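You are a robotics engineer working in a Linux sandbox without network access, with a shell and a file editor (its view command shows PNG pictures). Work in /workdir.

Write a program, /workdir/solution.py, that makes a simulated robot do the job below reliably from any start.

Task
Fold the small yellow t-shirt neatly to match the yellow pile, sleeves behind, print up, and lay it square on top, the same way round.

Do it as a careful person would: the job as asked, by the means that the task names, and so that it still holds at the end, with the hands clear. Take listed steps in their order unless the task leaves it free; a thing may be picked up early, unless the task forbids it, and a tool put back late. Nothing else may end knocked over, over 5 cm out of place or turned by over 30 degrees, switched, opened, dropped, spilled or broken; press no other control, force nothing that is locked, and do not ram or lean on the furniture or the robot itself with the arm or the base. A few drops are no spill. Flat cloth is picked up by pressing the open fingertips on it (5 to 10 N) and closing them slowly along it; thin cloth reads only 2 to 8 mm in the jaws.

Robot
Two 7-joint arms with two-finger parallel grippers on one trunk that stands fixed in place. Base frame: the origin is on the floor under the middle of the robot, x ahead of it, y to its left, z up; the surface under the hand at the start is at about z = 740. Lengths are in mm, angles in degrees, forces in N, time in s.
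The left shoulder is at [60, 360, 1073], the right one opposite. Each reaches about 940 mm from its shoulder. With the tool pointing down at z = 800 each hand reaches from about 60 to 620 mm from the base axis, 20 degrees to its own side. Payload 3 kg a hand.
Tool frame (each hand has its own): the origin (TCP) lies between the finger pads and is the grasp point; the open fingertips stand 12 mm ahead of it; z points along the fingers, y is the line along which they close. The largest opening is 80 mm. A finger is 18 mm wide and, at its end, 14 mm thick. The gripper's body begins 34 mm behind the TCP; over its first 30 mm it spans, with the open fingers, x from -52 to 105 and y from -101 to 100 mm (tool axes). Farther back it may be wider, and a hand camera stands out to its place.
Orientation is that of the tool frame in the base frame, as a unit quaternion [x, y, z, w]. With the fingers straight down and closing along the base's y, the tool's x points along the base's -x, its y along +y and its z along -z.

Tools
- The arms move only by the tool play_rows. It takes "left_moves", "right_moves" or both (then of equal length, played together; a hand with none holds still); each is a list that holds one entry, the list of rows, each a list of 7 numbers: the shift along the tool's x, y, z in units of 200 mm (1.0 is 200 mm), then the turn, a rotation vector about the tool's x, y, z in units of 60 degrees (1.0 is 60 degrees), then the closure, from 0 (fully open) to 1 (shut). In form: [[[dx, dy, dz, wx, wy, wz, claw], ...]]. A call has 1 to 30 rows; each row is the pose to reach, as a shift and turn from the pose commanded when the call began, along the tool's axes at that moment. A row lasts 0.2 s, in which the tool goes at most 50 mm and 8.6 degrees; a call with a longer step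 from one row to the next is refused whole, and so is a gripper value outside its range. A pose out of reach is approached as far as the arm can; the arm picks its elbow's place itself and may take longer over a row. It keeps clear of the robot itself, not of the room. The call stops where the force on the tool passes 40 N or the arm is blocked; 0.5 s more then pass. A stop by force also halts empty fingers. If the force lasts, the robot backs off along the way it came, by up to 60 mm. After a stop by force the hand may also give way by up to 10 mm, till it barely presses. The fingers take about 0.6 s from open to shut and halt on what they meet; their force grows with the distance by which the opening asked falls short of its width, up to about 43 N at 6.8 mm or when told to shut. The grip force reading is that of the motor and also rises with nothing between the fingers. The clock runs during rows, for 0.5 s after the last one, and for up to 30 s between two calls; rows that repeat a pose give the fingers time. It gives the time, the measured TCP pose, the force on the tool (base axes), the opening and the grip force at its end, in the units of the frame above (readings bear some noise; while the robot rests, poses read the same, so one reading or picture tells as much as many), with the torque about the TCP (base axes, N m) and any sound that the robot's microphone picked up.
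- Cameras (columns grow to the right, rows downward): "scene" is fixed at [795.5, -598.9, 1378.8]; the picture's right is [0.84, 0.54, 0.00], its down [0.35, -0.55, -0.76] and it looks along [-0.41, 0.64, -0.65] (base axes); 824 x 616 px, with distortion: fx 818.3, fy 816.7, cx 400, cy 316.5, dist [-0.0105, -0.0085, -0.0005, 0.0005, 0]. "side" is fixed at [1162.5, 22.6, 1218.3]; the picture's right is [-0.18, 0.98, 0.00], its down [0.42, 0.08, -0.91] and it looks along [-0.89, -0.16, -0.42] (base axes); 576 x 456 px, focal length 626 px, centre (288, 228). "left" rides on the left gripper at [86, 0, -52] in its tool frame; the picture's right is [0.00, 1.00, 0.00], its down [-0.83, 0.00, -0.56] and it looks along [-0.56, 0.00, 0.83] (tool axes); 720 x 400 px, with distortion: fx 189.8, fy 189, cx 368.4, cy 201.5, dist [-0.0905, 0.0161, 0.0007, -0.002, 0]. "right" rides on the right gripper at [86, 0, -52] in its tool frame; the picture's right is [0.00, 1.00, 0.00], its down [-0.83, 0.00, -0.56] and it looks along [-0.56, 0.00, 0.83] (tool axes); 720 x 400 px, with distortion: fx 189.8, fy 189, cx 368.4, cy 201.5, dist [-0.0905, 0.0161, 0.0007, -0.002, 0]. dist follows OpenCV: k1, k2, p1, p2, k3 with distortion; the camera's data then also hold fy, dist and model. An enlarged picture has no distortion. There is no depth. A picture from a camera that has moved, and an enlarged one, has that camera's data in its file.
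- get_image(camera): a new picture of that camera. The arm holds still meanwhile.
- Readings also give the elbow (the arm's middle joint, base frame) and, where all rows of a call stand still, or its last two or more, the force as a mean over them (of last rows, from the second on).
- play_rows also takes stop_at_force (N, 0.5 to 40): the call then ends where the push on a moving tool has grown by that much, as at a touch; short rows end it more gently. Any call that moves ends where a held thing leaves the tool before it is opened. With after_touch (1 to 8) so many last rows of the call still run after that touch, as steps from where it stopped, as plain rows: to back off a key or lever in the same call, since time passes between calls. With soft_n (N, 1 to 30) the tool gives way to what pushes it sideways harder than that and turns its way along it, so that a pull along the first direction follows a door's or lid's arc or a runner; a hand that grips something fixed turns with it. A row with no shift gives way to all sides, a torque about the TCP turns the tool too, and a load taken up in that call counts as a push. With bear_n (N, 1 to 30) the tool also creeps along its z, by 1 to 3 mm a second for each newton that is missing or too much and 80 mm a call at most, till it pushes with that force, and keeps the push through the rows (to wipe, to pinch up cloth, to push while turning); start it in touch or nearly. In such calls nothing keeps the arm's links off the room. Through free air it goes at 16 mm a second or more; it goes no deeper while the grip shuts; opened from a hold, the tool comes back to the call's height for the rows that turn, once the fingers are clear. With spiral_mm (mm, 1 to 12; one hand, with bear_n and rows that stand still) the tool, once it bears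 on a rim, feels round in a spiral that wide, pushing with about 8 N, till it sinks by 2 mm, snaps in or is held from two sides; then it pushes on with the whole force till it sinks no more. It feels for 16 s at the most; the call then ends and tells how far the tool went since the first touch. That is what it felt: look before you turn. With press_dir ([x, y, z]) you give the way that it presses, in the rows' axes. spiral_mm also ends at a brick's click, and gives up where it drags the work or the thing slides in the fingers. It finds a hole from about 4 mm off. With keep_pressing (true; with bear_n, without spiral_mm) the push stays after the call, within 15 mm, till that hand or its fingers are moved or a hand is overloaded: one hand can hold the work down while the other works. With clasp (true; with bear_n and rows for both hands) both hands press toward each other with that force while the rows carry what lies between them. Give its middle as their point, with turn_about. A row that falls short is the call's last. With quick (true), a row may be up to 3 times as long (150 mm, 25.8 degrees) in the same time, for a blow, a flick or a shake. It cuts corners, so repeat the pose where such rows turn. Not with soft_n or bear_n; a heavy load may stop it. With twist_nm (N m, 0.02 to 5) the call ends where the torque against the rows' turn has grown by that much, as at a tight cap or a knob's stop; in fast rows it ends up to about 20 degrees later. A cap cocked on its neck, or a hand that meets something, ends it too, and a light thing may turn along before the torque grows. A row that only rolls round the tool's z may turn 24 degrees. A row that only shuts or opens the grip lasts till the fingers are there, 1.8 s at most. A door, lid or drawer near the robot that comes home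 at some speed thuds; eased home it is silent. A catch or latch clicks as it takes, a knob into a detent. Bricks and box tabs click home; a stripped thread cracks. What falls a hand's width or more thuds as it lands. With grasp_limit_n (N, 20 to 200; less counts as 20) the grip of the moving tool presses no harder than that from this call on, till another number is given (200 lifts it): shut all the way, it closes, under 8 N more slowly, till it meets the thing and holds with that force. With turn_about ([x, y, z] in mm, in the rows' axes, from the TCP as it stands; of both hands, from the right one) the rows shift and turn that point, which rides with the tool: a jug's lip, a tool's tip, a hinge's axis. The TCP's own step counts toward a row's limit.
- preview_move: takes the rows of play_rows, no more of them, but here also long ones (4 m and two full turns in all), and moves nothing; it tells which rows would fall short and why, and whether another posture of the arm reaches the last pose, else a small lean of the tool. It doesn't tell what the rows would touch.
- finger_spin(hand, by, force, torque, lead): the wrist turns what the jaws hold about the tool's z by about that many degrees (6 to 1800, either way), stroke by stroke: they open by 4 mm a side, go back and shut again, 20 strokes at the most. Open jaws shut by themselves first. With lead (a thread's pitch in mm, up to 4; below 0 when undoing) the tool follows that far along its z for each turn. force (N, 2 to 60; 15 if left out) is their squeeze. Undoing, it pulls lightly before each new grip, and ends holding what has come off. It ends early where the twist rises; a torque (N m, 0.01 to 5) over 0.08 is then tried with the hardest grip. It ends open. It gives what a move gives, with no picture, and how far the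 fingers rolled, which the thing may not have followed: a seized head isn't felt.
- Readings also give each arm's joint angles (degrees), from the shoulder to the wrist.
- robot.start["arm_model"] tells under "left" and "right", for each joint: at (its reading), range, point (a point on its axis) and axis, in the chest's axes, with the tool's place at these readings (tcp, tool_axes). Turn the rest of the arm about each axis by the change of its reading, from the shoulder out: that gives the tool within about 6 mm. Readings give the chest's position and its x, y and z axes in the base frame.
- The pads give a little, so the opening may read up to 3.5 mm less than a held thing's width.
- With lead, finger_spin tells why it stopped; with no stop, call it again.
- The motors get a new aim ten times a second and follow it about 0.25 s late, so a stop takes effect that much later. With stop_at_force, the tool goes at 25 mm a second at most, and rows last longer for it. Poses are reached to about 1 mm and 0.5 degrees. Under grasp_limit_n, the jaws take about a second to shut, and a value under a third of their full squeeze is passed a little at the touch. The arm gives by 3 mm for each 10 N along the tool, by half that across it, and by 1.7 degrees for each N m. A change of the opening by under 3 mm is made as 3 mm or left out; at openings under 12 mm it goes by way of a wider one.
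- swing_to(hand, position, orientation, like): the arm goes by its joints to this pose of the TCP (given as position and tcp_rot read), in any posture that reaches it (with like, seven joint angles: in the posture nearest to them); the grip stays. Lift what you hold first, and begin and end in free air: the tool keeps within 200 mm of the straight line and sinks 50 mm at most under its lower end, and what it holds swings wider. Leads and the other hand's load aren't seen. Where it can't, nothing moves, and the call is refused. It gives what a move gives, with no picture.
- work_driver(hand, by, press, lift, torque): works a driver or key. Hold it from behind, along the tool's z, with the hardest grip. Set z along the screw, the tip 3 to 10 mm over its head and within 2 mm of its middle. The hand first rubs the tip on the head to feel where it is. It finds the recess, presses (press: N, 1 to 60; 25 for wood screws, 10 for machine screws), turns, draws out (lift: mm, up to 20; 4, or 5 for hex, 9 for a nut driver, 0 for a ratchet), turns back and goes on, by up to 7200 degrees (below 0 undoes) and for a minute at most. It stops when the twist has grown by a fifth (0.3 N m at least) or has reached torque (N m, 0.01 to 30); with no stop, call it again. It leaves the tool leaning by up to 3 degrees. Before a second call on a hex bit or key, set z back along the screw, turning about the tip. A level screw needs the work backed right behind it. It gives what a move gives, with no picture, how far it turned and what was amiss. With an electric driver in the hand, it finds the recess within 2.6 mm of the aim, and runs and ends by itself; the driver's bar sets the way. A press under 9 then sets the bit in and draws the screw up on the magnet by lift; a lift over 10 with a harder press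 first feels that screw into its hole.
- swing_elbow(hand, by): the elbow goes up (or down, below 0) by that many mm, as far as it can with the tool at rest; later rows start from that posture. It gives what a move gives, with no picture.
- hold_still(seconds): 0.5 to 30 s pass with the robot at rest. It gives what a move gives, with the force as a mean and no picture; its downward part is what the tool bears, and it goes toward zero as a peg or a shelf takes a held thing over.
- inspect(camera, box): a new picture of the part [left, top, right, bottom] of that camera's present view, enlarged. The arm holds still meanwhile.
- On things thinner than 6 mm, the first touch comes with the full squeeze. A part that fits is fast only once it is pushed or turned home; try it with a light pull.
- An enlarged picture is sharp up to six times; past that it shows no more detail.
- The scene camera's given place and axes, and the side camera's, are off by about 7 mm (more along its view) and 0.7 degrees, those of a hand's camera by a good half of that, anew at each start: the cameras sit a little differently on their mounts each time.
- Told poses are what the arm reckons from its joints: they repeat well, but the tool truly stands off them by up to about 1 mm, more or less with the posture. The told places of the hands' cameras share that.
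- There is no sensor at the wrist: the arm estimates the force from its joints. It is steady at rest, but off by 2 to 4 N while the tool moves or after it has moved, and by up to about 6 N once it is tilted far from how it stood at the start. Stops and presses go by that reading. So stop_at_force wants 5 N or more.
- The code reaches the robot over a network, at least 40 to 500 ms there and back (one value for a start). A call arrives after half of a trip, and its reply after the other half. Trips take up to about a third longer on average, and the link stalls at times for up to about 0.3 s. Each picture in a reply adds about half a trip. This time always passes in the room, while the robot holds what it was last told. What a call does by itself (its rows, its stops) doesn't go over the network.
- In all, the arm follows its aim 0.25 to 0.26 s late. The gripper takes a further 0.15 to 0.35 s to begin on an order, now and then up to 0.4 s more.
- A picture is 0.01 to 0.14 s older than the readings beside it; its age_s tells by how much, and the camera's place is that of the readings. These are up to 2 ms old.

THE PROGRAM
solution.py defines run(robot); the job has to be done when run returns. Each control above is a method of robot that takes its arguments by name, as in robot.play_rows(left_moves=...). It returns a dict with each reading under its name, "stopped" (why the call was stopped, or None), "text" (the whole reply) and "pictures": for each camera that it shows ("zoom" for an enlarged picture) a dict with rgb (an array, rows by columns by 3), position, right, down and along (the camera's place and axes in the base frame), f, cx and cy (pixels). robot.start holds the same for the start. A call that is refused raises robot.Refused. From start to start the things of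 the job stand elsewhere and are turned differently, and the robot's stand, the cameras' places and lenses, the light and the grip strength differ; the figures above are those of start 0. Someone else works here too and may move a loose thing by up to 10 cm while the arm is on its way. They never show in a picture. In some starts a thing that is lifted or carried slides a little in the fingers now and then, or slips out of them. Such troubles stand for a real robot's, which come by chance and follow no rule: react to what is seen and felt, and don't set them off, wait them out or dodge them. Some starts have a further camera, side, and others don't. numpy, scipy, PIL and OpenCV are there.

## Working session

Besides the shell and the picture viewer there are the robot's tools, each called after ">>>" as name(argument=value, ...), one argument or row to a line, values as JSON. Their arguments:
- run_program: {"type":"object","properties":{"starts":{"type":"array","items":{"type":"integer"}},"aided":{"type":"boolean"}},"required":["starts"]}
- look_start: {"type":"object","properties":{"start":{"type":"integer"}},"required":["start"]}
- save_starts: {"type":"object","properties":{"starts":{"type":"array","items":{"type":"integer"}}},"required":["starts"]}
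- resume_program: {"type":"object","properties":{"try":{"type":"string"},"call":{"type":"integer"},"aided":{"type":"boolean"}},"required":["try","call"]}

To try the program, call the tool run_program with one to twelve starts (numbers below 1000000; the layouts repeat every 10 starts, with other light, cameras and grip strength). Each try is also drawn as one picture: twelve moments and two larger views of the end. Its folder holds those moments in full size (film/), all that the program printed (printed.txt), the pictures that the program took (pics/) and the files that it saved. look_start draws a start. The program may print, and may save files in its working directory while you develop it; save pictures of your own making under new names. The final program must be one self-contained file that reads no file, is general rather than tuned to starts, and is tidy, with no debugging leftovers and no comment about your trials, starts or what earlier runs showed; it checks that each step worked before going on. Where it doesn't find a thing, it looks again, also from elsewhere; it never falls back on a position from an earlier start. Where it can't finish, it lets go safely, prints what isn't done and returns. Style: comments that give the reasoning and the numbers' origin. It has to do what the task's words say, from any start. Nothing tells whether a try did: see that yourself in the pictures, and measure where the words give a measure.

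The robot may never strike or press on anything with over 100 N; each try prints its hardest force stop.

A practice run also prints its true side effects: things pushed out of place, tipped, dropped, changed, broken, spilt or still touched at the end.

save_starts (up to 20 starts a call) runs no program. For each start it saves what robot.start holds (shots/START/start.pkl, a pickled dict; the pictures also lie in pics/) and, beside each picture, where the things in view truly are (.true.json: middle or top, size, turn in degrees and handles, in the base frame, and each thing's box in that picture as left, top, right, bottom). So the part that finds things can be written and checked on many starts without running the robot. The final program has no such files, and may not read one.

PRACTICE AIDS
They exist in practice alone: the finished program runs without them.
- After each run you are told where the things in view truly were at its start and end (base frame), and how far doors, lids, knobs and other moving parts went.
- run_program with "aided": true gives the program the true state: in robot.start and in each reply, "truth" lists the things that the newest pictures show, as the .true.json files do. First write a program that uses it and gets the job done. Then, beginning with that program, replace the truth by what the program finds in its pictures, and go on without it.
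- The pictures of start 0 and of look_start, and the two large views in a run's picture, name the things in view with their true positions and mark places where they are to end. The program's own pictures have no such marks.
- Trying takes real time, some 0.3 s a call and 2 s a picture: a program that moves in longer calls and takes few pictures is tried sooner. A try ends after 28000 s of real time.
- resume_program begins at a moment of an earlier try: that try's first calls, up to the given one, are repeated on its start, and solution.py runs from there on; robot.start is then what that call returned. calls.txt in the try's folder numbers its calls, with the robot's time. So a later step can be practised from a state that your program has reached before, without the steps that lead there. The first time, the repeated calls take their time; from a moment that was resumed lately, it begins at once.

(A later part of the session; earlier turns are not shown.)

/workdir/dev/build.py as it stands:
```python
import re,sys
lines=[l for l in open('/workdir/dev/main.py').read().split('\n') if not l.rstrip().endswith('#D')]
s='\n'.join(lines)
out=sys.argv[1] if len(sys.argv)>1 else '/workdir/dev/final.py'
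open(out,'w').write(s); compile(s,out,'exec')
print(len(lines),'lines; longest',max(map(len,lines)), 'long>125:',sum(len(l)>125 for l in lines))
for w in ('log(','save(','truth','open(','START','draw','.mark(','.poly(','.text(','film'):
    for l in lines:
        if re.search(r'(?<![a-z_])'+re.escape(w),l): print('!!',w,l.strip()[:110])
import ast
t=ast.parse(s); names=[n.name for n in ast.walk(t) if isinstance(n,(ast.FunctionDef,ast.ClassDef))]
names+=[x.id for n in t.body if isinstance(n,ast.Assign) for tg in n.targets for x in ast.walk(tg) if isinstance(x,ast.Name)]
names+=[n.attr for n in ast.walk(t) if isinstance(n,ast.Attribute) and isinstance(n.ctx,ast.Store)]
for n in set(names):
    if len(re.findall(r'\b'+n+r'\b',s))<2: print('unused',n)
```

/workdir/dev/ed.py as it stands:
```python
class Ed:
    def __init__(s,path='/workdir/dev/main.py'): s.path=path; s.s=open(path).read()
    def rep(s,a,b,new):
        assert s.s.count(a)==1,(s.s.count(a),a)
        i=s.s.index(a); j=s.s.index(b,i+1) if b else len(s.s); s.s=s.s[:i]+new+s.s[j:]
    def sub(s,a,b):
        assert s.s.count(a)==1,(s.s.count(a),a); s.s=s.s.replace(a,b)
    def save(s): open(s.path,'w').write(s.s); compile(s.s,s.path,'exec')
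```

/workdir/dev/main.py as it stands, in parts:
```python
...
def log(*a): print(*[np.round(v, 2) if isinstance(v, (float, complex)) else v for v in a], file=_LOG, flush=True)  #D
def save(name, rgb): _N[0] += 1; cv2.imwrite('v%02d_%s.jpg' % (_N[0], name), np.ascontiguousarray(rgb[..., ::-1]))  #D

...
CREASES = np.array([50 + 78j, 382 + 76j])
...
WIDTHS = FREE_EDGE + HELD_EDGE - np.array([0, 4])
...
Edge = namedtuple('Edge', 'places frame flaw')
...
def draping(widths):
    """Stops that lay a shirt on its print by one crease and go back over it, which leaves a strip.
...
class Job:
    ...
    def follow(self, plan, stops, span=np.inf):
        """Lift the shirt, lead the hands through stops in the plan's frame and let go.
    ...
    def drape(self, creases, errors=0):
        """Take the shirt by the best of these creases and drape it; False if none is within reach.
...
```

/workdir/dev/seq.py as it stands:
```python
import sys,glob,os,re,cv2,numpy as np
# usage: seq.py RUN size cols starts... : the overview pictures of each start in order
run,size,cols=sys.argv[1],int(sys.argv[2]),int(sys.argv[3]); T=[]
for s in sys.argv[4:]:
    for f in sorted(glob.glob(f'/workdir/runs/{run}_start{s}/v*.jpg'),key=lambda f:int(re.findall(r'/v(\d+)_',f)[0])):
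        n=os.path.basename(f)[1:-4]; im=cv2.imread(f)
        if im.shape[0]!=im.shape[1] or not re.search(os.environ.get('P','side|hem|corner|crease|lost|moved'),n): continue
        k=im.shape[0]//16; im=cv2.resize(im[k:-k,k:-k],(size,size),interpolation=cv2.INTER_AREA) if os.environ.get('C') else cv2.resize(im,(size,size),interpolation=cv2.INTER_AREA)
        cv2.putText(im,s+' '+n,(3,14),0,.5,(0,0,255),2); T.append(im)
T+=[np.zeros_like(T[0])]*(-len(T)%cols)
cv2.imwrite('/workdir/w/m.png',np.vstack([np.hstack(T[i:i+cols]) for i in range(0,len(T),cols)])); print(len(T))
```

```bash
cd /workdir; for s in 304 306 308 313; do echo == $s; grep -E "^(STRIP|REDO|lay drape|CREASE|  page)" runs/023_start$s/log.txt | cut -c1-230 | grep -v "^CREASE.*flaws \[[2-9]" | head -40; done; for d in runs/023_*; do echo $d $(stat -c %y $d/log.txt | cut -c12-19) $(stat -c %y $d/v01* | cut -c12-19); done
```

```text
== 304
CREASE -1 shift (39.16+343.15j) flaws [ 2.2  1.   1.8  0.5 15.6  3.3] band 103.0 rise 42.0 near 0.0
CREASE -1 shift (31.44+166.44j) flaws [0.8 1.6 1.7 0.1 7.6 5.6] band 104.0 rise 42.0 near 0.0
CREASE 1 shift (-74.63-306.76j) flaws [ 0.8  1.1  0.3  0.  13.9  0.7] band 101.0 rise 42.0 near 0.0
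CREASE -1 shift (-17.81+342.61j) flaws [ 0.8  0.1  0.1  0.1 15.6  1.6] band 101.0 rise 42.0 near 0.0
CREASE 1 shift (-18.56+14.08j) flaws [1.5 0.5 0.5 0.  0.8 0.1] band 91.0 rise 0.0 near 0.0
CREASE -1 shift (-18.8-8.68j) flaws [0.8 0.1 0.1 0.1 0.9 0.3] band 91.0 rise 0.0 near 0.0
  page left -1 0.85 13.45 10.5
lay drape 10.5 left (792-26j) -120.0 1 start v -257.0 end -196.0 span 329.82
STRIP (-12.07-38.14j) -2.34 slant -3.91 ends [ -2.3 415.8] sides [[-63.0, -67.0, -71.0, -74.0, -67.0, -68.0], [105.0, 96.0, 90.0, 97.0, 94.0, 88.0]] excess [15. 10.  8. 18.  8.  2.] flaws [1.2 1.1 0.8 0.4 0.3 1. ]
REDO 1 [22.6  5.6]
REDO 0 [-19.  -14.3]
REDO 1 [22.6  5.6]
REDO 0 [-19.  -14.3]
CREASE 1 shift (-360.59+54.29j) flaws [ 0.7  1.7  0.9  0.5 16.4  4.9] band 103.0 rise 42.0 near 0.0
CREASE -1 shift (-98.47-279.95j) flaws [ 3.9  2.   1.2  0.1 12.7  7.7] band 103.0 rise 42.0 near 0.0
CREASE 1 shift (232.93-207.09j) flaws [ 3.4  1.4  2.6  0.2 10.6  8. ] band 103.0 rise 42.0 near 0.0
CREASE -1 shift (-294.81-40.45j) flaws [0.4 1.  1.9 0.4 8.2 4.4] band 103.0 rise 42.0 near 1.0
CREASE -1 shift (-228.9+256.84j) flaws [ 2.2  4.9  1.7  0.3 11.7  2.1] band 99.0 rise 42.0 near 0.0
CREASE -1 shift (-10.46+4.17j) flaws [1.5 0.2 0.5 0.3 0.5 0.2] band 92.0 rise 0.0 near 0.0
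CREASE 1 shift (18.93-207.15j) flaws [1.  0.4 0.7 0.  9.4 4.8] band 104.0 rise 42.0 near 0.0
CREASE -1 shift (34.32+199.69j) flaws [1.1 1.5 1.  0.2 9.1 5. ] band 104.0 rise 42.0 near 0.0
CREASE 1 shift (8.39+3.38j) flaws [0.7 0.2 0.3 0.1 0.4 0.1] band 85.0 rise 0.0 near 0.0
CREASE -1 shift (8+0.37j) flaws [0.4 0.2 0.3 0.  0.4 0.2] band 85.0 rise 0.0 near 0.0
  page right 1 0.72 1.69 4.91
  page right -1 0.4 0.06 3.08
lay drape 3.08 right (492+160j) 108.0 1 start v -257.0 end -196.0 span 332.51
STRIP (-7.37-34.13j) 2.61 slant -0.36 ends [-10.7 420.9] sides [[-66.0, -68.0, -70.0, -74.0, -74.0, -52.0], [89.0, 90.0, 85.0, 77.0, 92.0, 96.0]] excess [ 1.  5.  3. -2. 13. -5.] flaws [0.4 0.3 0.5 0.  0.5 0.3]
CREASE 1 shift (-265.98-42j) flaws [0.4 2.1 2.3 0.7 7.4 2. ] band 103.0 rise 42.0 near 1.0
CREASE -1 shift (-254.05-46.28j) flaws [0.2 1.1 2.5 0.1 7.1 4.1] band 103.0 rise 42.0 near 1.0
CREASE 1 shift (3.93-191.01j) flaws [1.2 0.9 0.5 0.1 8.7 4.7] band 104.0 rise 42.0 near 0.0
CREASE 1 shift (-17.87+31.25j) flaws [0.4 0.6 0.4 0.1 0.9 0.7] band 106.0 rise 42.0 near 1.0
CREASE -1 shift (-17.04-9.63j) flaws [0.4 0.2 0.2 0.  0.5 0.3] band 106.0 rise 42.0 near 1.0
  page right -1 0.47 3.77 3.36
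lay drape 3.36 right (516+4j) 132.0 1 start v -257.0 end -196.0 span 331.75
STRIP (-12.25-29.42j) 5.85 slant 10.82 ends [  4.9 432. ] sides [[-60.0, -59.0, -55.0, -51.0, -42.0, -32.0], [94.0, 113.0, 108.0, 73.0, 91.0, 106.0]] excess [  1.  19.  10. -29. -19. -15.] flaws [1.8 2.1 0.8 1.2 0.7 1.2]
REDO 1 [18.3 23.9]
REDO 0 [-22.3 -49.6]
REDO 1 [18.3 23.9]
REDO 0 [-22.3 -49.6]
CREASE 1 shift (137.56-27.73j) flaws [10.8  1.7  2.6  0.8  4.3  2.3] band 104.0 rise 42.0 near 0.71
== 306
CREASE 1 shift (0.97-4.5j) flaws [0.3 0.8 2.9 0.1 0.2 0.1] band 93.0 rise 0.0 near 0.0
CREASE 1 shift (-7-3.23j) flaws [0.4 0.  1.2 0.2 0.3 0.4] band 86.0 rise 0.0 near 0.0
CREASE -1 shift (-11.38+15.18j) flaws [0.5 0.1 0.1 0.1 0.7 0.2] band 86.0 rise 0.0 near 0.0
  page right -1 0.69 4.44 4.7
lay drape 4.7 right (564-44j) 128.0 1 start v -257.0 end -196.0 span 335.81
STRIP (-17.89-18.2j) 5.23 slant 1.33 ends [  3.5 423.4] sides [[-56.0, -57.0, -57.0, -52.0, -50.0, -44.0], [94.0, 106.0, 105.0, 94.0, 97.0, 110.0]] excess [-3. 10.  8. -7. -7.  0.] flaws [1.5 0.6 0.4 0.1 0.5 0.4]
REDO 1 [15.8 27.5]
REDO 0 [-25.4 -38.3]
REDO 1 [15.8 27.5]
REDO 0 [-25.4 -38.3]
CREASE 1 shift (17.03-165.16j) flaws [1.  1.4 0.8 0.1 7.5 1. ] band 102.0 rise 42.0 near 0.0
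CREASE -1 shift (-34.2+256.57j) flaws [ 1.3  0.6  0.7  0.  11.7  0.5] band 102.0 rise 42.0 near 0.0
CREASE 1 shift (-21.61+45.2j) flaws [1.2 0.  0.4 0.1 2.1 0.6] band 95.0 rise 0.0 near 0.0
CREASE -1 shift (-14.7+23.96j) flaws [0.8 1.1 0.9 0.1 1.1 0.8] band 95.0 rise 0.0 near 0.0
CREASE 1 shift (18.62-96.76j) flaws [0.5 1.7 0.3 0.  2.8 2.8] band 103.0 rise 42.0 near 0.91
CREASE 1 shift (16.95+102.74j) flaws [1.2 0.5 0.8 0.1 4.7 3.2] band 55.0 rise 24.25 near 0.0
CREASE -1 shift (19-20.44j) flaws [0.8 0.7 0.6 0.2 0.9 3.4] band 55.0 rise 24.25 near 0.0
CREASE 1 shift (21.25-75.83j) flaws [0.5 2.6 2.  0.4 2.1 3.1] band 103.0 rise 42.0 near 1.0
CREASE 1 shift (175.37-267.45j) flaws [ 3.5  3.1  1.7  1.1 12.2  2.5] band 102.0 rise 42.0 near 0.0
CREASE -1 shift (-243.95+91.69j) flaws [0.7 2.4 1.8 0.3 6.8 4.9] band 102.0 rise 42.0 near 1.0
CREASE 1 shift (-13.18+26.35j) flaws [1.1 0.8 0.8 0.2 1.2 0.1] band 97.0 rise 40.17 near 0.0
CREASE -1 shift (-13.13-3.77j) flaws [1.1 0.1 0.3 0.3 0.5 0.5] band 97.0 rise 40.17 near 0.18
  page right -1 1.12 0.51 5.81
lay drape 5.81 right (552-26j) 124.0 1 start v -257.0 end -196.0 span 320.99
STRIP (-21.38-17.42j) 3.12 slant 2.79 ends [  3.1 425.3] sides [[-65.0, -67.0, -68.0, -69.0, -68.0, -66.0], [92.0, 87.0, 83.0, 82.0, 86.0, 89.0]] excess [ 4.  1. -2. -2.  0.  2.] flaws [0.4 0.3 0.2 0.3 0.6 0.4]
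== 308
CREASE -1 shift (-301.78+27.72j) flaws [0.6 1.9 1.9 0.  8.4 3.2] band 101.0 rise 42.0 near 1.0
CREASE 1 shift (106.56-372.6j) flaws [ 0.8  1.4  1.3  0.1 16.9  4.5] band 101.0 rise 42.0 near 0.0
CREASE -1 shift (-162.62+256.29j) flaws [ 1.6  1.1  1.5  0.2 11.6  0.1] band 101.0 rise 42.0 near 0.0
CREASE 1 shift (-3.86+2.93j) flaws [1.7 0.5 0.8 0.1 0.2 0.3] band 93.0 rise 0.0 near 0.0
CREASE -1 shift (-10.8+9.29j) flaws [1.1 0.6 0.8 0.4 0.5 0.2] band 93.0 rise 0.0 near 0.0
CREASE 1 shift (208.55-254.87j) flaws [ 1.8  2.1  1.   0.5 11.6  8. ] band 102.0 rise 42.0 near 0.0
CREASE -1 shift (-202.17-228.35j) flaws [0.9 0.2 1.8 0.5 7.8 6.3] band 102.0 rise 42.0 near 0.52
CREASE 1 shift (2.27+10.73j) flaws [0.4 1.  2.3 0.7 0.5 0.3] band 98.0 rise 0.0 near 0.0
CREASE -1 shift (27.53+19.86j) flaws [0.9 0.2 1.8 0.5 0.9 3.8] band 98.0 rise 0.0 near 0.52
CREASE 1 shift (-74.03-331.96j) flaws [ 1.4  0.7  0.5  0.5 15.1  2. ] band 102.0 rise 42.0 near 0.0
CREASE -1 shift (-273.3+177.14j) flaws [ 2.7  3.2  1.1  0.3 12.4  2.3] band 102.0 rise 42.0 near 0.0
CREASE 1 shift (-38.14+3.74j) flaws [1.3 0.2 0.3 0.6 1.7 0.2] band 83.0 rise 0.0 near 0.0
CREASE 1 shift (-50.99-257.96j) flaws [ 0.4  0.1  0.1  0.1 11.7  2.9] band 103.0 rise 42.0 near 0.0
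CREASE 1 shift (3.65-8.12j) flaws [0.4 0.1 0.1 0.1 0.4 0.2] band 90.0 rise 0.0 near 0.0
CREASE -1 shift (4.98-0.41j) flaws [0.2 0.7 0.2 0.1 0.2 0.1] band 90.0 rise 0.0 near 0.0
  page left -1 0.66345656 0.87 6.69
lay drape 6.69 left (780-38j) -122.0 1 start v -257.0 end -196.0 span 334.97
STRIP (-2.44-10.68j) -0.95 slant 1.67 ends [-11.1 412.6] sides [[-86.0, -86.0, -86.0, -87.0, -90.0, -93.0], [68.0, 70.0, 67.0, 72.0, 73.0, 71.0]] excess [ 1.  3.  0.  5. 11. 10.] flaws [1.1 0.2 0.4 0.2 0.3 0.2]
REDO 0 [ 3.6 10.5]
REDO 1 [-13.4 -11.3]
  page left -1 0 1.81 6.69
lay drape 6.69 left (780-38j) -122.0 1 start v -257.0 end -196.0 span 332.0
STRIP (-0.23-21.24j) -0.24 slant -0.69 ends [-11.7 413.5] sides [[-93.0, -92.0, -94.0, -95.0, -93.0, -89.0], [66.0, 66.0, 66.0, 66.0, 66.0, 66.0]] excess [7. 6. 7. 7. 6. 1.] flaws [1.7 0.3 0.3 0.1 0.3 0.3]
REDO 0 [11.   6.5]
REDO 1 [-15.7 -16.2]
  page left -1 0 0.94 6.69
lay drape 6.69 left (780-38j) -122.0 1 start v -257.0 end -196.0 span 332.01
STRIP (0.31-21.08j) -0.03 slant -0.59 ends [-11.8 414.3] sides [[-98.0, -97.0, -98.0, -98.0, -98.0, -94.0], [63.0, 62.0, 62.0, 62.0, 63.0, 62.0]] excess [8. 5. 6. 7. 8. 2.] flaws [2.  0.4 0.3 0.1 0.3 0.3]
CREASE 1 shift (-2.79+30.25j) flaws [1.2 0.5 1.8 0.3 1.4 0.8] band 93.0 rise 0.0 near 0.0
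CREASE -1 shift (-2.8+48.73j) flaws [1.1 1.1 0.9 0.2 2.2 1.1] band 93.0 rise 0.0 near 0.0
CREASE 1 shift (-172.62+294.23j) flaws [ 2.8  0.9  0.9  0.1 13.4  5.8] band 61.0 rise 42.0 near 0.0
CREASE 1 shift (-322.99+96.3j) flaws [ 0.6  2.   1.6  0.2 11.7  3.8] band 102.0 rise 42.0 near 0.4
CREASE -1 shift (-290.53-94.03j) flaws [0.6 0.8 2.  0.4 8.4 4.3] band 102.0 rise 42.0 near 0.89
CREASE 1 shift (-294.06-4.29j) flaws [1.  2.3 3.  0.4 8.2 1.8] band 102.0 rise 42.0 near 1.0
CREASE -1 shift (-290.01-67.06j) flaws [0.7 0.8 3.  0.5 9.4 4.4] band 102.0 rise 42.0 near 0.64
CREASE 1 shift (281.63-225.15j) flaws [ 3.5  1.7  2.3  0.4 12.8  8.7] band 102.0 rise 42.0 near 0.0
CREASE -1 shift (-350.68-27.58j) flaws [ 1.1  1.3  3.   0.  15.9  5.4] band 102.0 rise 42.0 near 0.0
CREASE 1 shift (-366.56-76.73j) flaws [ 2.4  1.9  1.6  0.4 16.7  2.5] band 102.0 rise 42.0 near 0.0
CREASE -1 shift (205.81+436.33j) flaws [ 0.9  1.3  2.9  0.2 19.8  7.8] band 102.0 rise 42.0 near 0.0
CREASE 1 shift (303.47-218.47j) flaws [ 0.8  1.3  2.7  0.3 13.8  8.5] band 102.0 rise 42.0 near 0.0
== 313
CREASE 1 shift (31.3+121.98j) flaws [1.1 2.2 2.4 0.  5.5 5.3] band 104.0 rise 27.62 near 0.0
CREASE -1 shift (-47.5-135.94j) flaws [0.6 1.1 0.2 0.1 3.8 1. ] band 104.0 rise 42.0 near 1.0
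CREASE -1 shift (1.68+1.34j) flaws [0.5 0.3 0.8 0.2 0.1 0.1] band 96.0 rise 0.0 near 0.0
  page left -1 0.83882195 1.4 8.28
lay drape 8.28 left (726-14j) -144.0 1 start v -257.0 end -196.0 span 325.35
STRIP (-2.95-23.08j) -1.23 slant -0.81 ends [ -4.3 415.4] sides [[-83.0, -88.0, -95.0, -106.0, -76.0, -76.0], [76.0, 71.0, 65.0, 63.0, 64.0, 64.0]] excess [  6.   6.   7.  17. -14. -14.] flaws [1.4 1.  0.7 0.1 0.3 0.3]
REDO 0 [ 2.6 -6.4]
REDO 1 [ -7.5 -18.4]
  page left -1 0 1.13 8.28
lay drape 8.28 left (726-14j) -144.0 1 start v -257.0 end -196.0 span 332.25
STRIP (1-26.78j) -4.58 slant -6.61 ends [ -6.  415.9] sides [[-91.0, -101.0, -109.0, -120.0, -65.0, -65.0], [78.0, 68.0, 62.0, 56.0, 47.0, 47.0]] excess [ 16.  16.  19.  23. -42. -42.] flaws [2.3 1.4 1.  0.7 0.3 0.5]
REDO 0 [ 12.3 -17.4]
REDO 1 [ -7.5 -35.4]
  page left -1 0 1.1 8.28
lay drape 8.28 left (726-14j) -144.0 1 start v -257.0 end -196.0 span 333.34
STRIP (5.74-16.96j) 0.08 slant -3.49 ends [ -7.8 398.8] sides [[-93.0, -98.0, -100.0, -110.0, -52.0, -52.0], [70.0, 67.0, 60.0, 49.0, 38.0, 38.0]] excess [ 10.  11.   7.   6. -63. -63.] flaws [ 2.   0.6  0.5  0.4 -0.1  0.5]
CREASE 1 shift (1.98+39.75j) flaws [1.7 2.4 2.2 0.6 1.8 1.6] band 97.0 rise 0.0 near 0.0
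CREASE -1 shift (119.29-91.2j) flaws [13.1  1.7  2.8  0.3  4.3  2.6] band 78.0 rise 42.0 near 0.41
CREASE 1 shift (-320.31-28.07j) flaws [ 3.3  9.7  1.   4.7 14.6  8.4] band 102.0 rise 42.0 near 0.0
CREASE 1 shift (-111.42+180.41j) flaws [0.2 1.7 1.  0.2 5.  1.6] band 104.0 rise 42.0 near 1.0
CREASE -1 shift (-151.17-91.45j) flaws [0.6 0.1 0.1 0.6 4.2 0.3] band 104.0 rise 42.0 near 1.0
CREASE -1 shift (-8.28+25.12j) flaws [0.8 0.7 0.6 0.2 0.7 0.5] band 96.0 rise 16.24 near 1.0
  page left -1 0.78 9.25 9.51
  page right -1 0.78 1.99 11.72
lay drape 11.72 right (558+88j) 110.0 1 start v -257.0 end -196.0 span 325.76
STRIP (-20.58+2.89j) 5.13 slant -5.94 ends [ 27.7 410.8] sides [[-68.0, -68.0, -71.0, -71.0, -69.0, -63.0], [87.0, 87.0, 87.0, 82.0, 84.0, 85.0]] excess [ 3.  3.  4.  0. -0. -5.] flaws [0.4 0.2 0.2 0.7 0.2 0.1]
CREASE 1 shift (-61.51-185.42j) flaws [0.9 1.6 0.4 1.2 8.4 1.7] band 103.0 rise 42.0 near 0.01
CREASE 1 shift (-112.62+186.99j) flaws [0.3 1.3 1.1 0.3 5.4 1.8] band 103.0 rise 42.0 near 0.91
CREASE -1 shift (-150.74-62.35j) flaws [0.7 0.3 0.5 0.2 4.2 0.1] band 103.0 rise 42.0 near 1.0
CREASE -1 shift (5.54+46.77j) flaws [0.6 0.4 0.6 0.2 1.3 1. ] band 92.0 rise 0.0 near 1.0
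  page right -1 1.3 1.18 11.72
lay drape 11.72 right (558+88j) 110.0 1 start v -257.0 end -196.0 span 322.8
STRIP (11.57-19.13j) 11.1 slant 8.49 ends [  3.3 409.8] sides [[-7.0, -7.0, -48.0, -35.0, -17.0, 10.0], [120.0, 120.0, 103.0, 115.0, 135.0, 143.0]] excess [-25. -25.  -2.  -3.  -1.   0.] flaws [3.9 1.8 0.  0.9 0.2 0.4]
REDO 1 [38.4 60.8]
REDO 0 [-74.8 -71.6]
REDO 1 [38.4 60.8]
REDO 0 [-74.8 -71.6]
CREASE 1 shift (-22.57+90.71j) flaws [1.9 0.4 0.7 0.5 4.1 0.7] band 96.0 rise 0.0 near 0.0
CREASE -1 shift (233.2-151.62j) flaws [ 3.3  0.2  0.6  0.4 10.6  6.1] band 103.0 rise 42.0 near 0.0
CREASE -1 shift (-122.37-108.57j) flaws [0.4 0.3 0.3 0.1 3.4 0.7] band 104.0 rise 42.0 near 1.0
runs/023_start300 08:03:37 07:46:34
runs/023_start301 08:07:42 07:46:39
runs/023_start302 08:16:19 07:46:01
runs/023_start303 08:04:28 07:46:03
runs/023_start304 08:52:05 07:46:39
runs/023_start305 08:03:40 07:45:59
runs/023_start306 08:23:01 07:46:40
runs/023_start307 08:17:46 07:46:40
runs/023_start308 08:58:26 07:46:39
runs/023_start309 08:35:06 07:46:02
runs/023_start313 09:10:05 07:46:02
runs/023_start318 08:07:53 07:46:00
```

```bash
cd /workdir; grep -n "MISHAP left\|MISHAP the" runs/023_start30[478]/log.txt; for s in 304 307 308; do echo == $s; grep -B7 -E "^MISHAP the (left|arms)" runs/023_start$s/log.txt | grep -v "TEXT\|CREASE\|  end \|plans" | cut -c1-210; done
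```

```text
runs/023_start304/log.txt:112:MISHAP the left arm fell short
runs/023_start304/log.txt:119:MISHAP the left arm fell short
runs/023_start304/log.txt:277:MISHAP the left arm fell short
runs/023_start304/log.txt:375:MISHAP the sides don't fold evenly
runs/023_start307/log.txt:55:MISHAP the left arm fell short
runs/023_start308/log.txt:93:MISHAP the left arm fell short
runs/023_start308/log.txt:194:MISHAP the sides don't fold evenly
runs/023_start308/log.txt:313:MISHAP the arms would meet
== 304
  t=227.8 (18 rows) L [ 511.   70. 1044.] y-93 w5.1 F[0, -2, 0] j3 -22 e14 R [ 503.  -65. 1043.] y87 w5.1 F[1, 3, 0] j3 17 e6
  t=235.7 (19 rows) L [300.  82. 813.] y-93 w45.1 F[-2, 0, 2] j3 -116 e259 R [293. -51. 813.] y87 w44.8 F[0, 3, 1] j3 30 e-18
  t=237.0 ELBOW left 247.66 163.16 [299.9, 81.2, 813.2] None
  t=238.4 (5 rows) L [281.  83. 829.] y-93 w45.1 F[-2, 0, 1] j3 -120 e180 R [273. -50. 842.] y87 w45.1 F[0, 2, 1] j3 40 e-1
   MISS left 103.3 [280.4+82.8j 192.  +0.j  -93.3 +0.j  -26.2-22.6j  45.  +0.j ]
   MISS right 90.52 [272.7-52.1j 192.  +0.j   86.7 +0.j  -23.7+21.4j  45.  +0.j ]
MISHAP the left arm fell short
  t=239.5 (2 rows) R [273. -50. 890.] y87 w45.1 F[-1, 2, 0] j3 39 e44
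  t=243.3 swing right [318.6, -728.5, 1069.9] [-54.6, -16.6, -0.3, 136.9, -0.1, 59.6, 0.2] None
  t=244.3 ELBOW left 161.09 161.09 [280.7, 82.9, 828.9] None
  t=245.2 (2 rows) R [ 318. -728. 1070.] y-55 w45.1 F[-1, 1, 0] j3 -0 e0 L [280.  83. 830.] y-93 w45.1 F[-2, -1, 0] j3 -119 e181
   MISS left 59.6 [281. +83.j  150.  +0.j  -93.5 +0.j   -4.7-22.1j  45.1 +0.j ]
MISHAP the left arm fell short
--
  t=566.1 (1 rows) L [646. 217. 770.] y-159 w5.9 F[-1, 0, -1] j3 30 e104 R [539. 175. 770.] y21 w4.1 F[-1, 1, 0] j3 -1 e6
   room 18.36 0 19
  t=570.6 (18 rows) L [ 510.   61. 1043.] y-93 w4.6 F[0, -1, 2] j3 48 e-15 R [ 504.  -55. 1044.] y87 w4.1 F[-2, 2, 0] j3 8 e-0
  t=574.4 (19 rows) L [391.  66. 890.] y-93 w4.6 F[-1, 0, 2] j3 53 e13 R [380. -48. 885.] y87 w4.1 F[-1, 1, 0] j3 16 e-13
   MISS left 119.58 [299. +71.4j  74.  +0.j  -92.8 +0.j   -1.1-22.j   45.  +0.j ]
   MISS right 111.55 [293.3-43.4j  74.  +0.j   87.2 +0.j    1.1+22.j   45.  +0.j ]
MISHAP the left arm fell short
== 307
  t=116.9 swing left [598.1, -69.4, 890.1] [36.3, 40.4, 2.4, 84.7, 0.5, 62.7, -163.9] None
   room 15.72 18 32
  t=123.0 (30 rows) L [598. -69. 890.] y-202 w55.6 F[-1, 1, 0] j3 29 e67 R [ 450. -182.  945.] y-22 w46.9 F[0, 0, 0] j3 48 e47
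   MISS left 128.17 [ 598.2-69.5j   22.1 +0.j  -201.6 +0.j    -7.4 +2.9j   48.  +0.j ]
   MISS right 269.91 [393.2+7.8j  22.1+0.j  -21.6+0.j    7.4-2.9j  48. +0.j ]
MISHAP the left arm fell short
== 308
  t=184.9 (1 rows) L [754. 390. 769.] y69 w3.1 F[2, -1, 2] j3 -6 e-11 R [670. 165. 768.] y69 w5.9 F[0, 0, 0] j3 28 e-47
lay hem 11.83 right (570+226j) -26.0 1 start v -415.0 end 0.0 span 240.42
   room 23.81 24 50
  t=190.2 (30 rows) L [ 286.  -78. 1181.] y154 w3.1 F[2, -2, 1] j3 15 e-21 R [ 500. -202. 1184.] y154 w4.0 F[-1, 0, -1] j3 38 e77
   MISS left 215.44 [336.9+31.5j 263.  +0.j  153.7 +0.j   -1.8 -3.6j   0.  +0.j ]
   MISS right 227.91 [560.2-77.4j 263.  +0.j  153.7 +0.j   -1.8 -3.6j   0.  +0.j ]
MISHAP the left arm fell short
--
   MISS left 4.05 [714.4+472.2j  14.1  +0.j   31.8  +0.j   -6.8  -4.2j  48.   +0.j ]
   room 16.69 0 3
  t=656.9 (2 rows) L [716. 471. 759.] y32 w5.3 F[2, -2, 7] j3 5 e17 R [516. 353. 757.] y212 w3.7 F[-1, 1, 3] j3 -6 e15
   room 16.85 1 2
  t=657.9 (1 rows) L [715. 471. 770.] y32 w5.0 F[-1, -1, 2] j3 5 e17 R [516. 352. 769.] y212 w3.7 F[-1, 1, 0] j3 -6 e15
lay neck 11.89 left (408+298j) 86.0 1 start v -375.0 end 0.0 span 233.01
   room -19.5 7 40
MISHAP the arms would meet
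```

```bash
cd /workdir; cat > /tmp/redo.py <<'E'
import re,glob,numpy as np
num=lambda s:[float(x) for x in re.findall(r'-?\d+\.?\d*',s)]
for f in sorted(glob.glob('/workdir/runs/0[12]*_start*/log.txt')):
    prev=None; redo=None; did=False
    for l in open(f):
        if l.startswith('REDO'): redo=l.strip()
        elif l.startswith('lay drape'): did=redo; end=l.split('end')[1].split()[0]; redo=None
        elif l.startswith(('lay ','MISHAP','corner')): redo=None; did=False
        elif l.startswith('STRIP') and 'sides' in l:
            try: S=np.array(num(l.split('sides')[1].split('excess')[0])).reshape(2,-1)
            except: continue
            if did and prev is not None and S.shape==prev.shape: print(f[14:26],did[:24].ljust(24),'before',np.abs(prev[:,:4]).mean(1).round(),'after',np.abs(S[:,:4]).mean(1).round(),'W',np.abs(S[:,:4]).sum(0).mean().round(), 'hem',np.abs(prev[:,-2]),np.abs(S[:,-2]))
            prev=S; did=False; redo=None
E
python3 /tmp/redo.py; sed -n 810,880p dev/main.py
```

```text
    """Stops that let go and slip the lower fingers out from under the cloth's end."""
    beyond = stop.places - 30 * unit(stop.lean)
    return [stop._replace(gap=44), Stop(beyond, stop.heights + 4, stop.lean, 44), Stop(beyond, np.full(2, 150), 0, 44, 48)]


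def either(one, other):
    """The cost of having two ways to go on: that of the better, and a little if the other is barred."""
    return np.minimum(one, other) + np.minimum(np.maximum(one, other), 12) / 6


def carry_cost(hand, place, height):
    # The reach with as much lean as the height allows, less 20 mm.
    radius, limit = np.abs(place - SHOULDER[hand]), np.interp(height, [15, 100, 330, 560], [810, 855, 900, 860])
    # A leaning hand must keep off the feet of both arms.
    return wall(radius - limit, 12) + wall(345 - radius, 12) + wall(310 - np.abs(place - SHOULDER[OTHER[hand]]), 6)


def clash_cost(places, heights=(15, 15), leans=(0, 0)):
    """The arms want 25 mm between them, and seen from above they must not cross."""
    room = clearance(*zip(places, heights, leans))
    cost = wall(25 - room, 11) + 0.3 * wall(25 - room, 80)
    for hand, own, other in zip(HANDS, places, places[::-1]):
        local = (own - other) * np.conj(unit(other - SHOULDER[OTHER[hand]]))
        cost += wall(np.minimum(-local.real - 60, 60 - SIDE[hand] * local.imag), 15)
    return cost


def aloft_cost(places, heights, leans=(0, 0)):
    return sum(map(carry_cost, HANDS, places, heights)) + clash_cost(places, heights, leans)


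# Where and how two hands lay the shirt down; the mark lets a plan that failed be known again.
Plan = namedtuple('Plan', 'cost hand frame stops mark')


class Room:
    """A map of the table and of what stands on it, and what it costs to use its places."""

    def __init__(self, tops, pile, height, earlier=None):
        self.map, self.last_plan, self.failed_plans = tops[0], None, earlier.failed_plans if earlier else []
        bare, seen = [self.bare_table(top, pile) for top in tops], np.sum([top.seen for top in tops], axis=0)
        # What lies off the table's plane shifts from picture to picture, so most must agree.
        agreed = np.sum([b | top.yellow & top.seen for b, top in zip(bare, tops)], axis=0) > 0.7 * seen
        bare, shirt = np.any(bare, axis=0), np.any([top.yellow for top in tops], axis=0)
        surface = self.map.blobs(ndimage.binary_opening(agreed, iterations=3), 0)[0]
        # A shirt that lies spread out can hide a whole end of the table, which doesn't move.
        spots = np.concatenate([self.map.places[surface], pile(FOLDED), earlier.corners if earlier else []])
        self.corners = convex_hull(spots)
        table = self.map.filled(self.corners)
        # A thing is what no picture shows as bare table, save the shirts and their shadows.
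        things = table & (seen > 0) & ~bare
        things = ndimage.binary_opening(things & (self.map.outside(shirt) > 25), iterations=2)
        self.to_edge, self.to_things = -self.map.outside(table), self.map.outside(things)
        self.pile_height, self.pile_home = height, earlier.pile_home if earlier else pile.origin
        self.put_pile(pile)

    @staticmethod
    def bare_table(top, pile):
        """What has the colour that prevails round the pile, at 0.55 to 1.35 times its brightness."""
        colour = np.median(top.rgb[top.seen & ~top.yellow & (np.abs(top.places - pile(-100 - 200j)) < 260)], axis=0)
        ratio = np.log((top.rgb + 5) / (colour + 5))
        return top.seen & (np.ptp(ratio, axis=2) < 0.09) & (ratio.mean(2) > -0.6) & (ratio.mean(2) < 0.3)

    def put_pile(self, pile):
        """Take note of a sighting of the pile; `shoves` counts the lays over it since."""
        self.pile, self.drift, self.shoves = pile, abs(pile.origin - self.pile_home), 0
        self.forget_plans()
        self.to_pile = to_pile = self.map.outside(self.map.filled(pile(FOLDED * 1.09)))
        # Cloth may at need hang over the edge or touch the pile, but must keep off other things.
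        self.for_cloth = [np.logaddexp(0, depth) for depth in
                          ((5 - self.to_edge) / 12, (15 - to_pile) / 10, (20 - self.to_things) / 12)]Traceback (most recent call last):
  File "/tmp/redo.py", line 7, in <module>
    elif l.startswith('lay drape'): did=redo; end=l.split('end')[1].split()[0]; redo=None
                                                  ~~~~~~~~~~~~~~^^^
IndexError: list index out of range
```

```bash
cd /workdir; sed -i "s/end=l.split('end')\[1\].split()\[0\]; //" /tmp/redo.py; python3 /tmp/redo.py | tail -32; echo; echo "j3 at end of stack descent"; for f in runs/02[23]_start*/log.txt; do grep -B1 -E "\(19 rows\) L .* w45" $f | grep -oE "L \[[^]]*\]|j3 -?[0-9]+|e-?[0-9]+" | tr '\n' ' '; echo $f | cut -c6-17; done; grep -n "swing\|t=" runs/023_start304/log.txt | sed -n '/t=20[0-9]/,/t=238/p' | cut -c1-200; grep -A3 -B3 "t=227.8" runs/023_start304/calls.txt | head
```

```text
016_start154 REDO 0 [ 50.+70.4j 382.+ before [ 72. 102.] after [100.  72.] W 172.0 hem [ 71. 100.] [100.  71.]
016_start155 REDO 0 [ 50.+76.6j 382.+ before [79. 99.] after [96. 78.] W 174.0 hem [80. 99.] [94. 75.]
016_start158 REDO 0 [ 50.+78.5j 382.+ before [83. 99.] after [97. 84.] W 180.0 hem [ 83. 101.] [92. 80.]
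017_start172 REDO 1 [ 1.2 30.2]       before [64. 90.] after [73. 88.] W 160.0 hem [68. 92.] [76. 88.]
017_start172 REDO 0 [-13.7 -13. ]     before [73. 88.] after [106.  67.] W 173.0 hem [76. 88.] [109.  68.]
018_start190 REDO 0 [-1.7  2.8]       before [84. 77.] after [92. 72.] W 165.0 hem [86. 79.] [95. 78.]
018_start194 REDO 1 [14.4 17.9]       before [67. 96.] after [69. 92.] W 161.0 hem [68. 97.] [70. 93.]
018_start195 REDO 0 [-2.8  8.6]       before [84. 88.] after [100.  80.] W 180.0 hem [86. 89.] [99. 78.]
020_start228 REDO 1 [-14.1   1.4]     before [90. 64.] after [89. 62.] W 150.0 hem [94. 71.] [95. 69.]
020_start228 REDO 1 [-16.1  -0.8]     before [89. 62.] after [97. 56.] W 154.0 hem [95. 69.] [104.  65.]
023_start308 REDO 1 [-13.4 -11.3]     before [86. 69.] after [94. 66.] W 160.0 hem [90. 73.] [93. 66.]
023_start308 REDO 1 [-15.7 -16.2]     before [94. 66.] after [98. 62.] W 160.0 hem [93. 66.] [98. 63.]
023_start313 REDO 1 [ -7.5 -18.4]     before [93. 69.] after [105.  66.] W 171.0 hem [76. 64.] [65. 47.]
023_start313 REDO 1 [ -7.5 -35.4]     before [105.  66.] after [100.  62.] W 162.0 hem [65. 47.] [52. 38.]

j3 at end of stack descent
022_start270
022_start271
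022_start272
022_start273
022_start274
022_start275
022_start276
022_start277
022_start278
022_start279
022_start283
022_start293
L [ 503.  -98. 1045.] j3 14 e17 j3 -40 e-58 L [ 292. -115.  815.] j3 27 e45 j3 -46 e-20 023_start300
023_start301
L [ 500.   55. 1042.] j3 45 e-17 j3 9 e5 L [290.  74. 813.] j3 -109 e132 j3 22 e-4 023_start302
L [ 555.  277. 1044.] j3 -5 e9 j3 17 e-34 L [346. 293. 812.] j3 -3 e2 j3 18 e-48 023_start303
L [ 511.   70. 1044.] j3 -22 e14 j3 17 e6 L [300.  82. 813.] j3 -116 e259 j3 30 e-18 023_start304
L [ 545.    8. 1043.] j3 67 e56 j3 17 e-10 L [336. -17. 814.] j3 38 e89 j3 28 e-14 023_start305
L [ 599. -108. 1043.] j3 65 e140 j3 -2 e-2 L [460.  50. 814.] j3 62 e232 j3 20 e-5 023_start306
023_start307
L [274.  78. 817.] j3 -106 e139 j3 30 e-17 023_start308
L [ 500. -126. 1044.] j3 12 e19 j3 41 e63 L [ 289. -138.  816.] j3 22 e40 j3 49 e9 L [ 500. -127. 1044.] j3 12 e19 j3 38 e56 L [ 288. -140.  816.] j3 23 e41 j3 46 e9 023_start309
023_start313
023_start318
90:  t=203.9 (21 rows) R [ 321. -730. 1072.] y-55 w43.5 F[-1, 1, 0] j3 -52 e-119 L [ 633.   64. 1115.] y-27 w79.9 F[-2, 0, 2] j3 32 e38
96:  t=207.5 swing right [318.3, -729.3, 1070.4] [-55.2, -16.5, 0.2, 136.8, 0.1, 59.7, -0.2] None
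97:  t=209.2 (5 rows) R [ 318. -728. 1070.] y-55 w43.5 F[0, 1, 1] j3 0 e1 L [ 427.  -40. 1064.] y-47 w79.9 F[-3, 1, 0] j3 41 e37
100:  t=212.6 swing left [601.8, 114.0, 889.7] [55.6, 21.9, -29.1, 127.5, 31.4, 19.8, -27.1] None
101:  t=216.5 swing right [756.8, -31.8, 890.0] [15.8, 61.3, 13.2, 49.5, 0.9, 76.3, -129.1] None
102:  t=219.3 (8 rows) L [620.  73. 757.] y-28 w50.0 F[-2, 0, 1] j3 -14 e-66 R [740.  10. 760.] y152 w49.4 F[0, 3, 4] j3 14 e-36
103:  t=222.6 (2 rows) L [620.  73. 757.] y-28 w5.4 F[-3, 0, 5] j3 -13 e-63 R [740.  10. 759.] y152 w5.4 F[-1, 1, 5] j3 14 e-36
104:  t=223.5 (1 rows) L [619.  73. 771.] y-28 w5.4 F[-3, 1, 2] j3 -14 e-64 R [739.   9. 771.] y152 w5.4 F[-1, 3, -1] j3 14 e-36
105:  t=227.8 (18 rows) L [ 511.   70. 1044.] y-93 w5.1 F[0, -2, 0] j3 -22 e14 R [ 503.  -65. 1043.] y87 w5.1 F[1, 3, 0] j3 17 e6
106:  t=235.7 (19 rows) L [300.  82. 813.] y-93 w45.1 F[-2, 0, 2] j3 -116 e259 R [293. -51. 813.] y87 w44.8 F[0, 3, 1] j3 30 e-18
107:  t=237.0 ELBOW left 247.66 163.16 [299.9, 81.2, 813.2] None
108:  t=238.4 (5 rows) L [281.  83. 829.] y-93 w45.1 F[-2, 0, 1] j3 -120 e180 R [273. -50. 842.] y87 w45.1 F[0, 2, 1] j3 40 e-1
```

```bash
cd /workdir; sed -n 113,135p runs/023_start304/log.txt | cut -c1-200; ls runs/023_start304/v*.jpg | sed -n 8,22p; P='strip|end|scene' python3 dev/seq.py 023 330 6 304 >/dev/null
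```

```text
  t=239.5 (2 rows) R [273. -50. 890.] y87 w45.1 F[-1, 2, 0] j3 39 e44
  t=243.3 swing right [318.6, -728.5, 1069.9] [-54.6, -16.6, -0.3, 136.9, -0.1, 59.6, 0.2] None
  t=244.3 ELBOW left 161.09 161.09 [280.7, 82.9, 828.9] None
  t=245.2 (2 rows) R [ 318. -728. 1070.] y-55 w45.1 F[-1, 1, 0] j3 -0 e0 L [280.  83. 830.] y-93 w45.1 F[-2, -1, 0] j3 -119 e181
   MISS left 59.6 [281. +83.j  150.  +0.j  -93.5 +0.j   -4.7-22.1j  45.1 +0.j ]
   TEXT ["left hand out of reach, approached as far as the arm can: row 1 (row 1: the arm would meet the robot's body; short by 29.0 mm and 0.0 degrees)", "left joints allow a turn about the tool's z 
MISHAP the left arm fell short
  t=246.2 ELBOW left 163.56 163.56 [280.6, 82.9, 830.4] None
  t=247.0 (2 rows) L [281.  83. 832.] y-93 w45.1 F[-2, -2, 0] j3 -118 e182
   MISS left 58.5 [280.5+82.9j 150.  +0.j  -93.3 +0.j   -4.6-22.2j  45.1 +0.j ]
   TEXT ["left hand out of reach, approached as far as the arm can: row 1 (row 1: the arm would meet the robot's body; short by 29.0 mm and 0.0 degrees)", "left joints allow a turn about the tool's z 
RETREAT 0 left
  t=248.0 ELBOW left 165.17 164.24 [280.7, 82.8, 831.5] None
  t=250.4 (4 rows) L [281.  83. 890.] y-93 w45.1 F[-2, -1, 0] j3 -99 e306
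  t=255.9 swing left [318.7, 728.6, 1070.1] [-54.5, -16.7, -0.4, 137.0, -0.1, 59.5, 0.2] None
  t=262.2 (24 rows) R [ 317. -728. 1070.] y-55 w45.1 F[-2, 1, 0] j3 -0 e-1 L [ 426.  -40. 1086.] y-47 w78.0 F[-1, -1, 0] j3 55 e53
END [-126.7  117. ] [-107.3   92.4] size 244.0 200.0 band (16+11j) collar 14.0 true None flaws [0.8 0.8 1.2 0.8 0.6 1.  0.7 0.2] top None
  t=267.2 swing left [445.8, 186.4, 889.6] [27.6, -1.9, -4.7, 153.5, 34.5, 27.0, -100.9] None
  t=270.9 swing right [429.0, -163.3, 890.1] [43.7, -3.3, -16.0, 155.9, 34.5, 22.7, -90.4] None
  t=272.3 (1 rows) L [445. 141. 890.] y-93 w36.5 F[-2, 1, 2] j3 -2 e2 R [ 430. -119.  890.] y87 w35.9 F[-1, 1, 0] j3 -13 e0
  t=276.2 (15 rows) L [445. 141. 891.] y-93 w36.5 F[-1, 1, 2] j3 -0 e1 R [ 430. -119.  890.] y87 w35.9 F[-1, 1, 0] j3 -14 e0
  t=280.0 swing right [317.3, -728.7, 1070.2] [-54.8, -16.6, -0.3, 136.8, 0.0, 60.0, 0.1] None
  t=282.1 (7 rows) R [ 319. -728. 1070.] y-55 w35.9 F[-1, 1, 0] j3 -0 e0 L [ 428.  -40. 1085.] y-47 w79.9 F[-2, 0, 2] j3 11 e8
runs/023_start304/v08_crease.jpg
runs/023_start304/v09_strip.jpg
runs/023_start304/v10_pile.jpg
runs/023_start304/v11_scene.jpg
runs/023_start304/v12_side.jpg
runs/023_start304/v13_end.jpg
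runs/023_start304/v14_scene.jpg
runs/023_start304/v15_side.jpg
runs/023_start304/v16_end.jpg
runs/023_start304/v17_scene.jpg
runs/023_start304/v18_side.jpg
runs/023_start304/v19_tail.jpg
runs/023_start304/v20_tail.jpg
runs/023_start304/v21_tail.jpg
runs/023_start304/v22_corner.jpg
```

View /workdir/w/m.png

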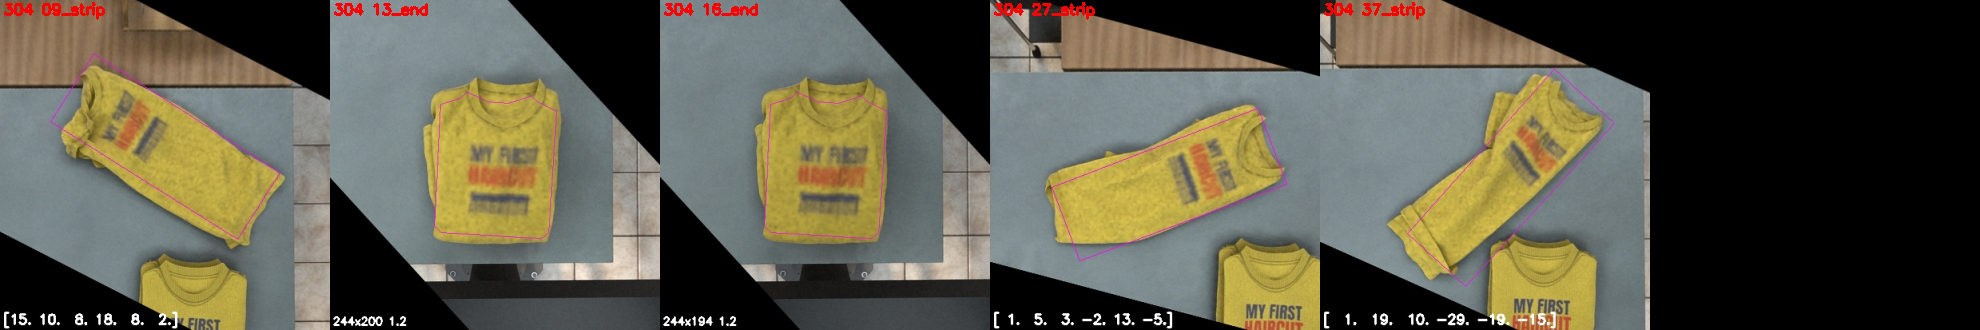

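```bash
cd /workdir; cat > /tmp/e.py <<'E'
from ed import Ed
e=Ed()
e.sub('''    def drape(self, creases, errors=0):
        """Take the shirt by the best of these creases and drape it; False if none is within reach.

        `errors` tell how far out the crease lies.  The strip's frame has v toward that crease.
        """''','''    def drape(self, creases, widths=WIDTHS):
        """Take the shirt by the best of these creases and drape it; False if none is within reach.

        The strip's frame has v toward that crease.
        """''')
e.sub('''        # Half of this crease's error goes into the width, and half into the print's being off the middle.
        self.follow(plan, draping(WIDTHS + errors / 2), abs''','''        self.follow(plan, draping(widths), abs''')
e.sub('''                if abs(errors[0]) < 16 and self.drape([Edge(turned(CREASES + 1j * (errors - 2)), turned, 0)], errors):
''','''                # Half of this crease's error goes into the width, and half into the print's being off
                # the middle.  Held by a fold that is there already, a strip comes out 9 wider.
                crease = Edge(turned(CREASES + 1j * errors), turned, 0)
                if np.abs(errors).max() < 12 and self.drape([crease], WIDTHS + errors / 2 - 9):
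''')
e.sub('''While the strip is faulty or can't be taken where it lies, keep its better crease and''','''While the strip is faulty or can't be taken where it lies, keep a good crease and''')
e.sub('''lenience = 1 + self.arms.reading['t'] / 2000''','''lenience = min(1 + self.arms.reading['t'] / 2000, 1.25)''')
e.sub('''TIME_LIMIT = 1700 ''','''TIME_LIMIT = 2200 ''')
e.save()
E
PYTHONPATH=/workdir/dev python3 /tmp/e.py; sed -n '/def ends_shown/,/def flatten/p' dev/main.py | tail -22; python3 dev/build.py; awk 'length>120{print FILENAME": "FNR": "length}' dev/final.py; wc -l dev/final.py; cat dev/mockall.sh
```

```text
        necks = [neck._replace(flaw=neck.flaw - 1.5 * any(abs(band.origin - neck.frame(BAND)) < 22 for band in bands))
                 for neck in top.necks(cloth)]
        necks = sorted((neck for neck in necks if neck.flaw < 3.1), key=lambda neck: neck.flaw)[:1]
        hems = [hem for hem in top.hems(cloth) if hem.flaw < 8.5 and (
            dot(hem.frame.axis, self.hemward) > 0.4 or any(abs(hem.frame.origin - neck.frame.origin) < 50 for neck in necks))]
        if self.laid_by in ('neck', 'sleeves'):
            # Here the far end is the hem, even where a corner is tucked under.
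            ends = np.array([spots[dot(spots, self.hemward * cis(turn)).argmax()] for turn in (42, -42)])
            axis = -1j * unit(ends[0] - ends[1])
            if 200 < abs(ends[0] - ends[1]) < 350 and dot(axis, self.hemward) > 0.85:
                hems = [Edge(ends, Frame(ends.mean() - HEM_CORNER.real * axis, axis), 5)]
        ends = [('hem', hem) for hem in hems]
        for neck in necks:
            # A shirt that lies folded this short, and not hidden by the pile, has a hem corner at a shoulder.
            if self.laid_by == 'ends' and neck.frame.local(spots).real.max() < 352 and self.to_pile(top)[cloth].min() > 10:
                ends += [('sleeves', neck._replace(places=np.array(
                    [spots[np.abs(spots - neck.frame(z)).argmin()] for z in pair(68 + 212j)])))]
            else:
                ends += [('neck', neck)]
        return ends

    def flatten(self, top, cloth):
1586 lines; longest 131 long>125: 18
!! log( ratio = np.log((top.rgb + 5) / (colour + 5))
!! draw On the way out the free side is drawn straight, and that fixes where it lies.  On the way back
!! draw # The hand travels 100 farther than it sinks, which draws out a tail that has landed in a bunch.
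unused __call__
unused run
dev/final.py: 201: 122
dev/final.py: 614: 122
dev/final.py: 637: 128
dev/final.py: 643: 125
dev/final.py: 644: 128
dev/final.py: 659: 123
dev/final.py: 729: 126
dev/final.py: 781: 123
dev/final.py: 879: 123
dev/final.py: 903: 123
dev/final.py: 948: 123
dev/final.py: 949: 130
dev/final.py: 1016: 123
dev/final.py: 1017: 124
dev/final.py: 1029: 122
dev/final.py: 1037: 122
dev/final.py: 1052: 125
dev/final.py: 1105: 124
dev/final.py: 1169: 124
dev/final.py: 1197: 126
dev/final.py: 1211: 131
dev/final.py: 1215: 131
dev/final.py: 1218: 124
dev/final.py: 1252: 124
dev/final.py: 1279: 131
dev/final.py: 1323: 126
dev/final.py: 1333: 123
dev/final.py: 1348: 126
dev/final.py: 1354: 126
dev/final.py: 1355: 127
dev/final.py: 1361: 121
dev/final.py: 1398: 129
dev/final.py: 1412: 125
dev/final.py: 1413: 126
dev/final.py: 1452: 131
dev/final.py: 1454: 125
dev/final.py: 1469: 126
dev/final.py: 1485: 130
dev/final.py: 1487: 130
1585 dev/final.py
for s in "$@"; do for fc in "0 1" "1 -1" "1 0"; do
python3 dev/mock.py $s $fc 2>&1 | tail -2 | tr '\n' ' ' | sed 's/The shirt lies folded on the pile./OK/' | cut -c1-150; echo -n " [$fc] "; grep -E "^(lay|waist|MISHAP|REDO)|REACH|room -" w/mock$s/log.txt | awk '/^lay/{printf "%s %s %s %s v%s s%s; ", $2,$3,substr($4,1,1),$7,$10,$12; next} {printf "%s; ", $0}' | cut -c1-330; done; done
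```

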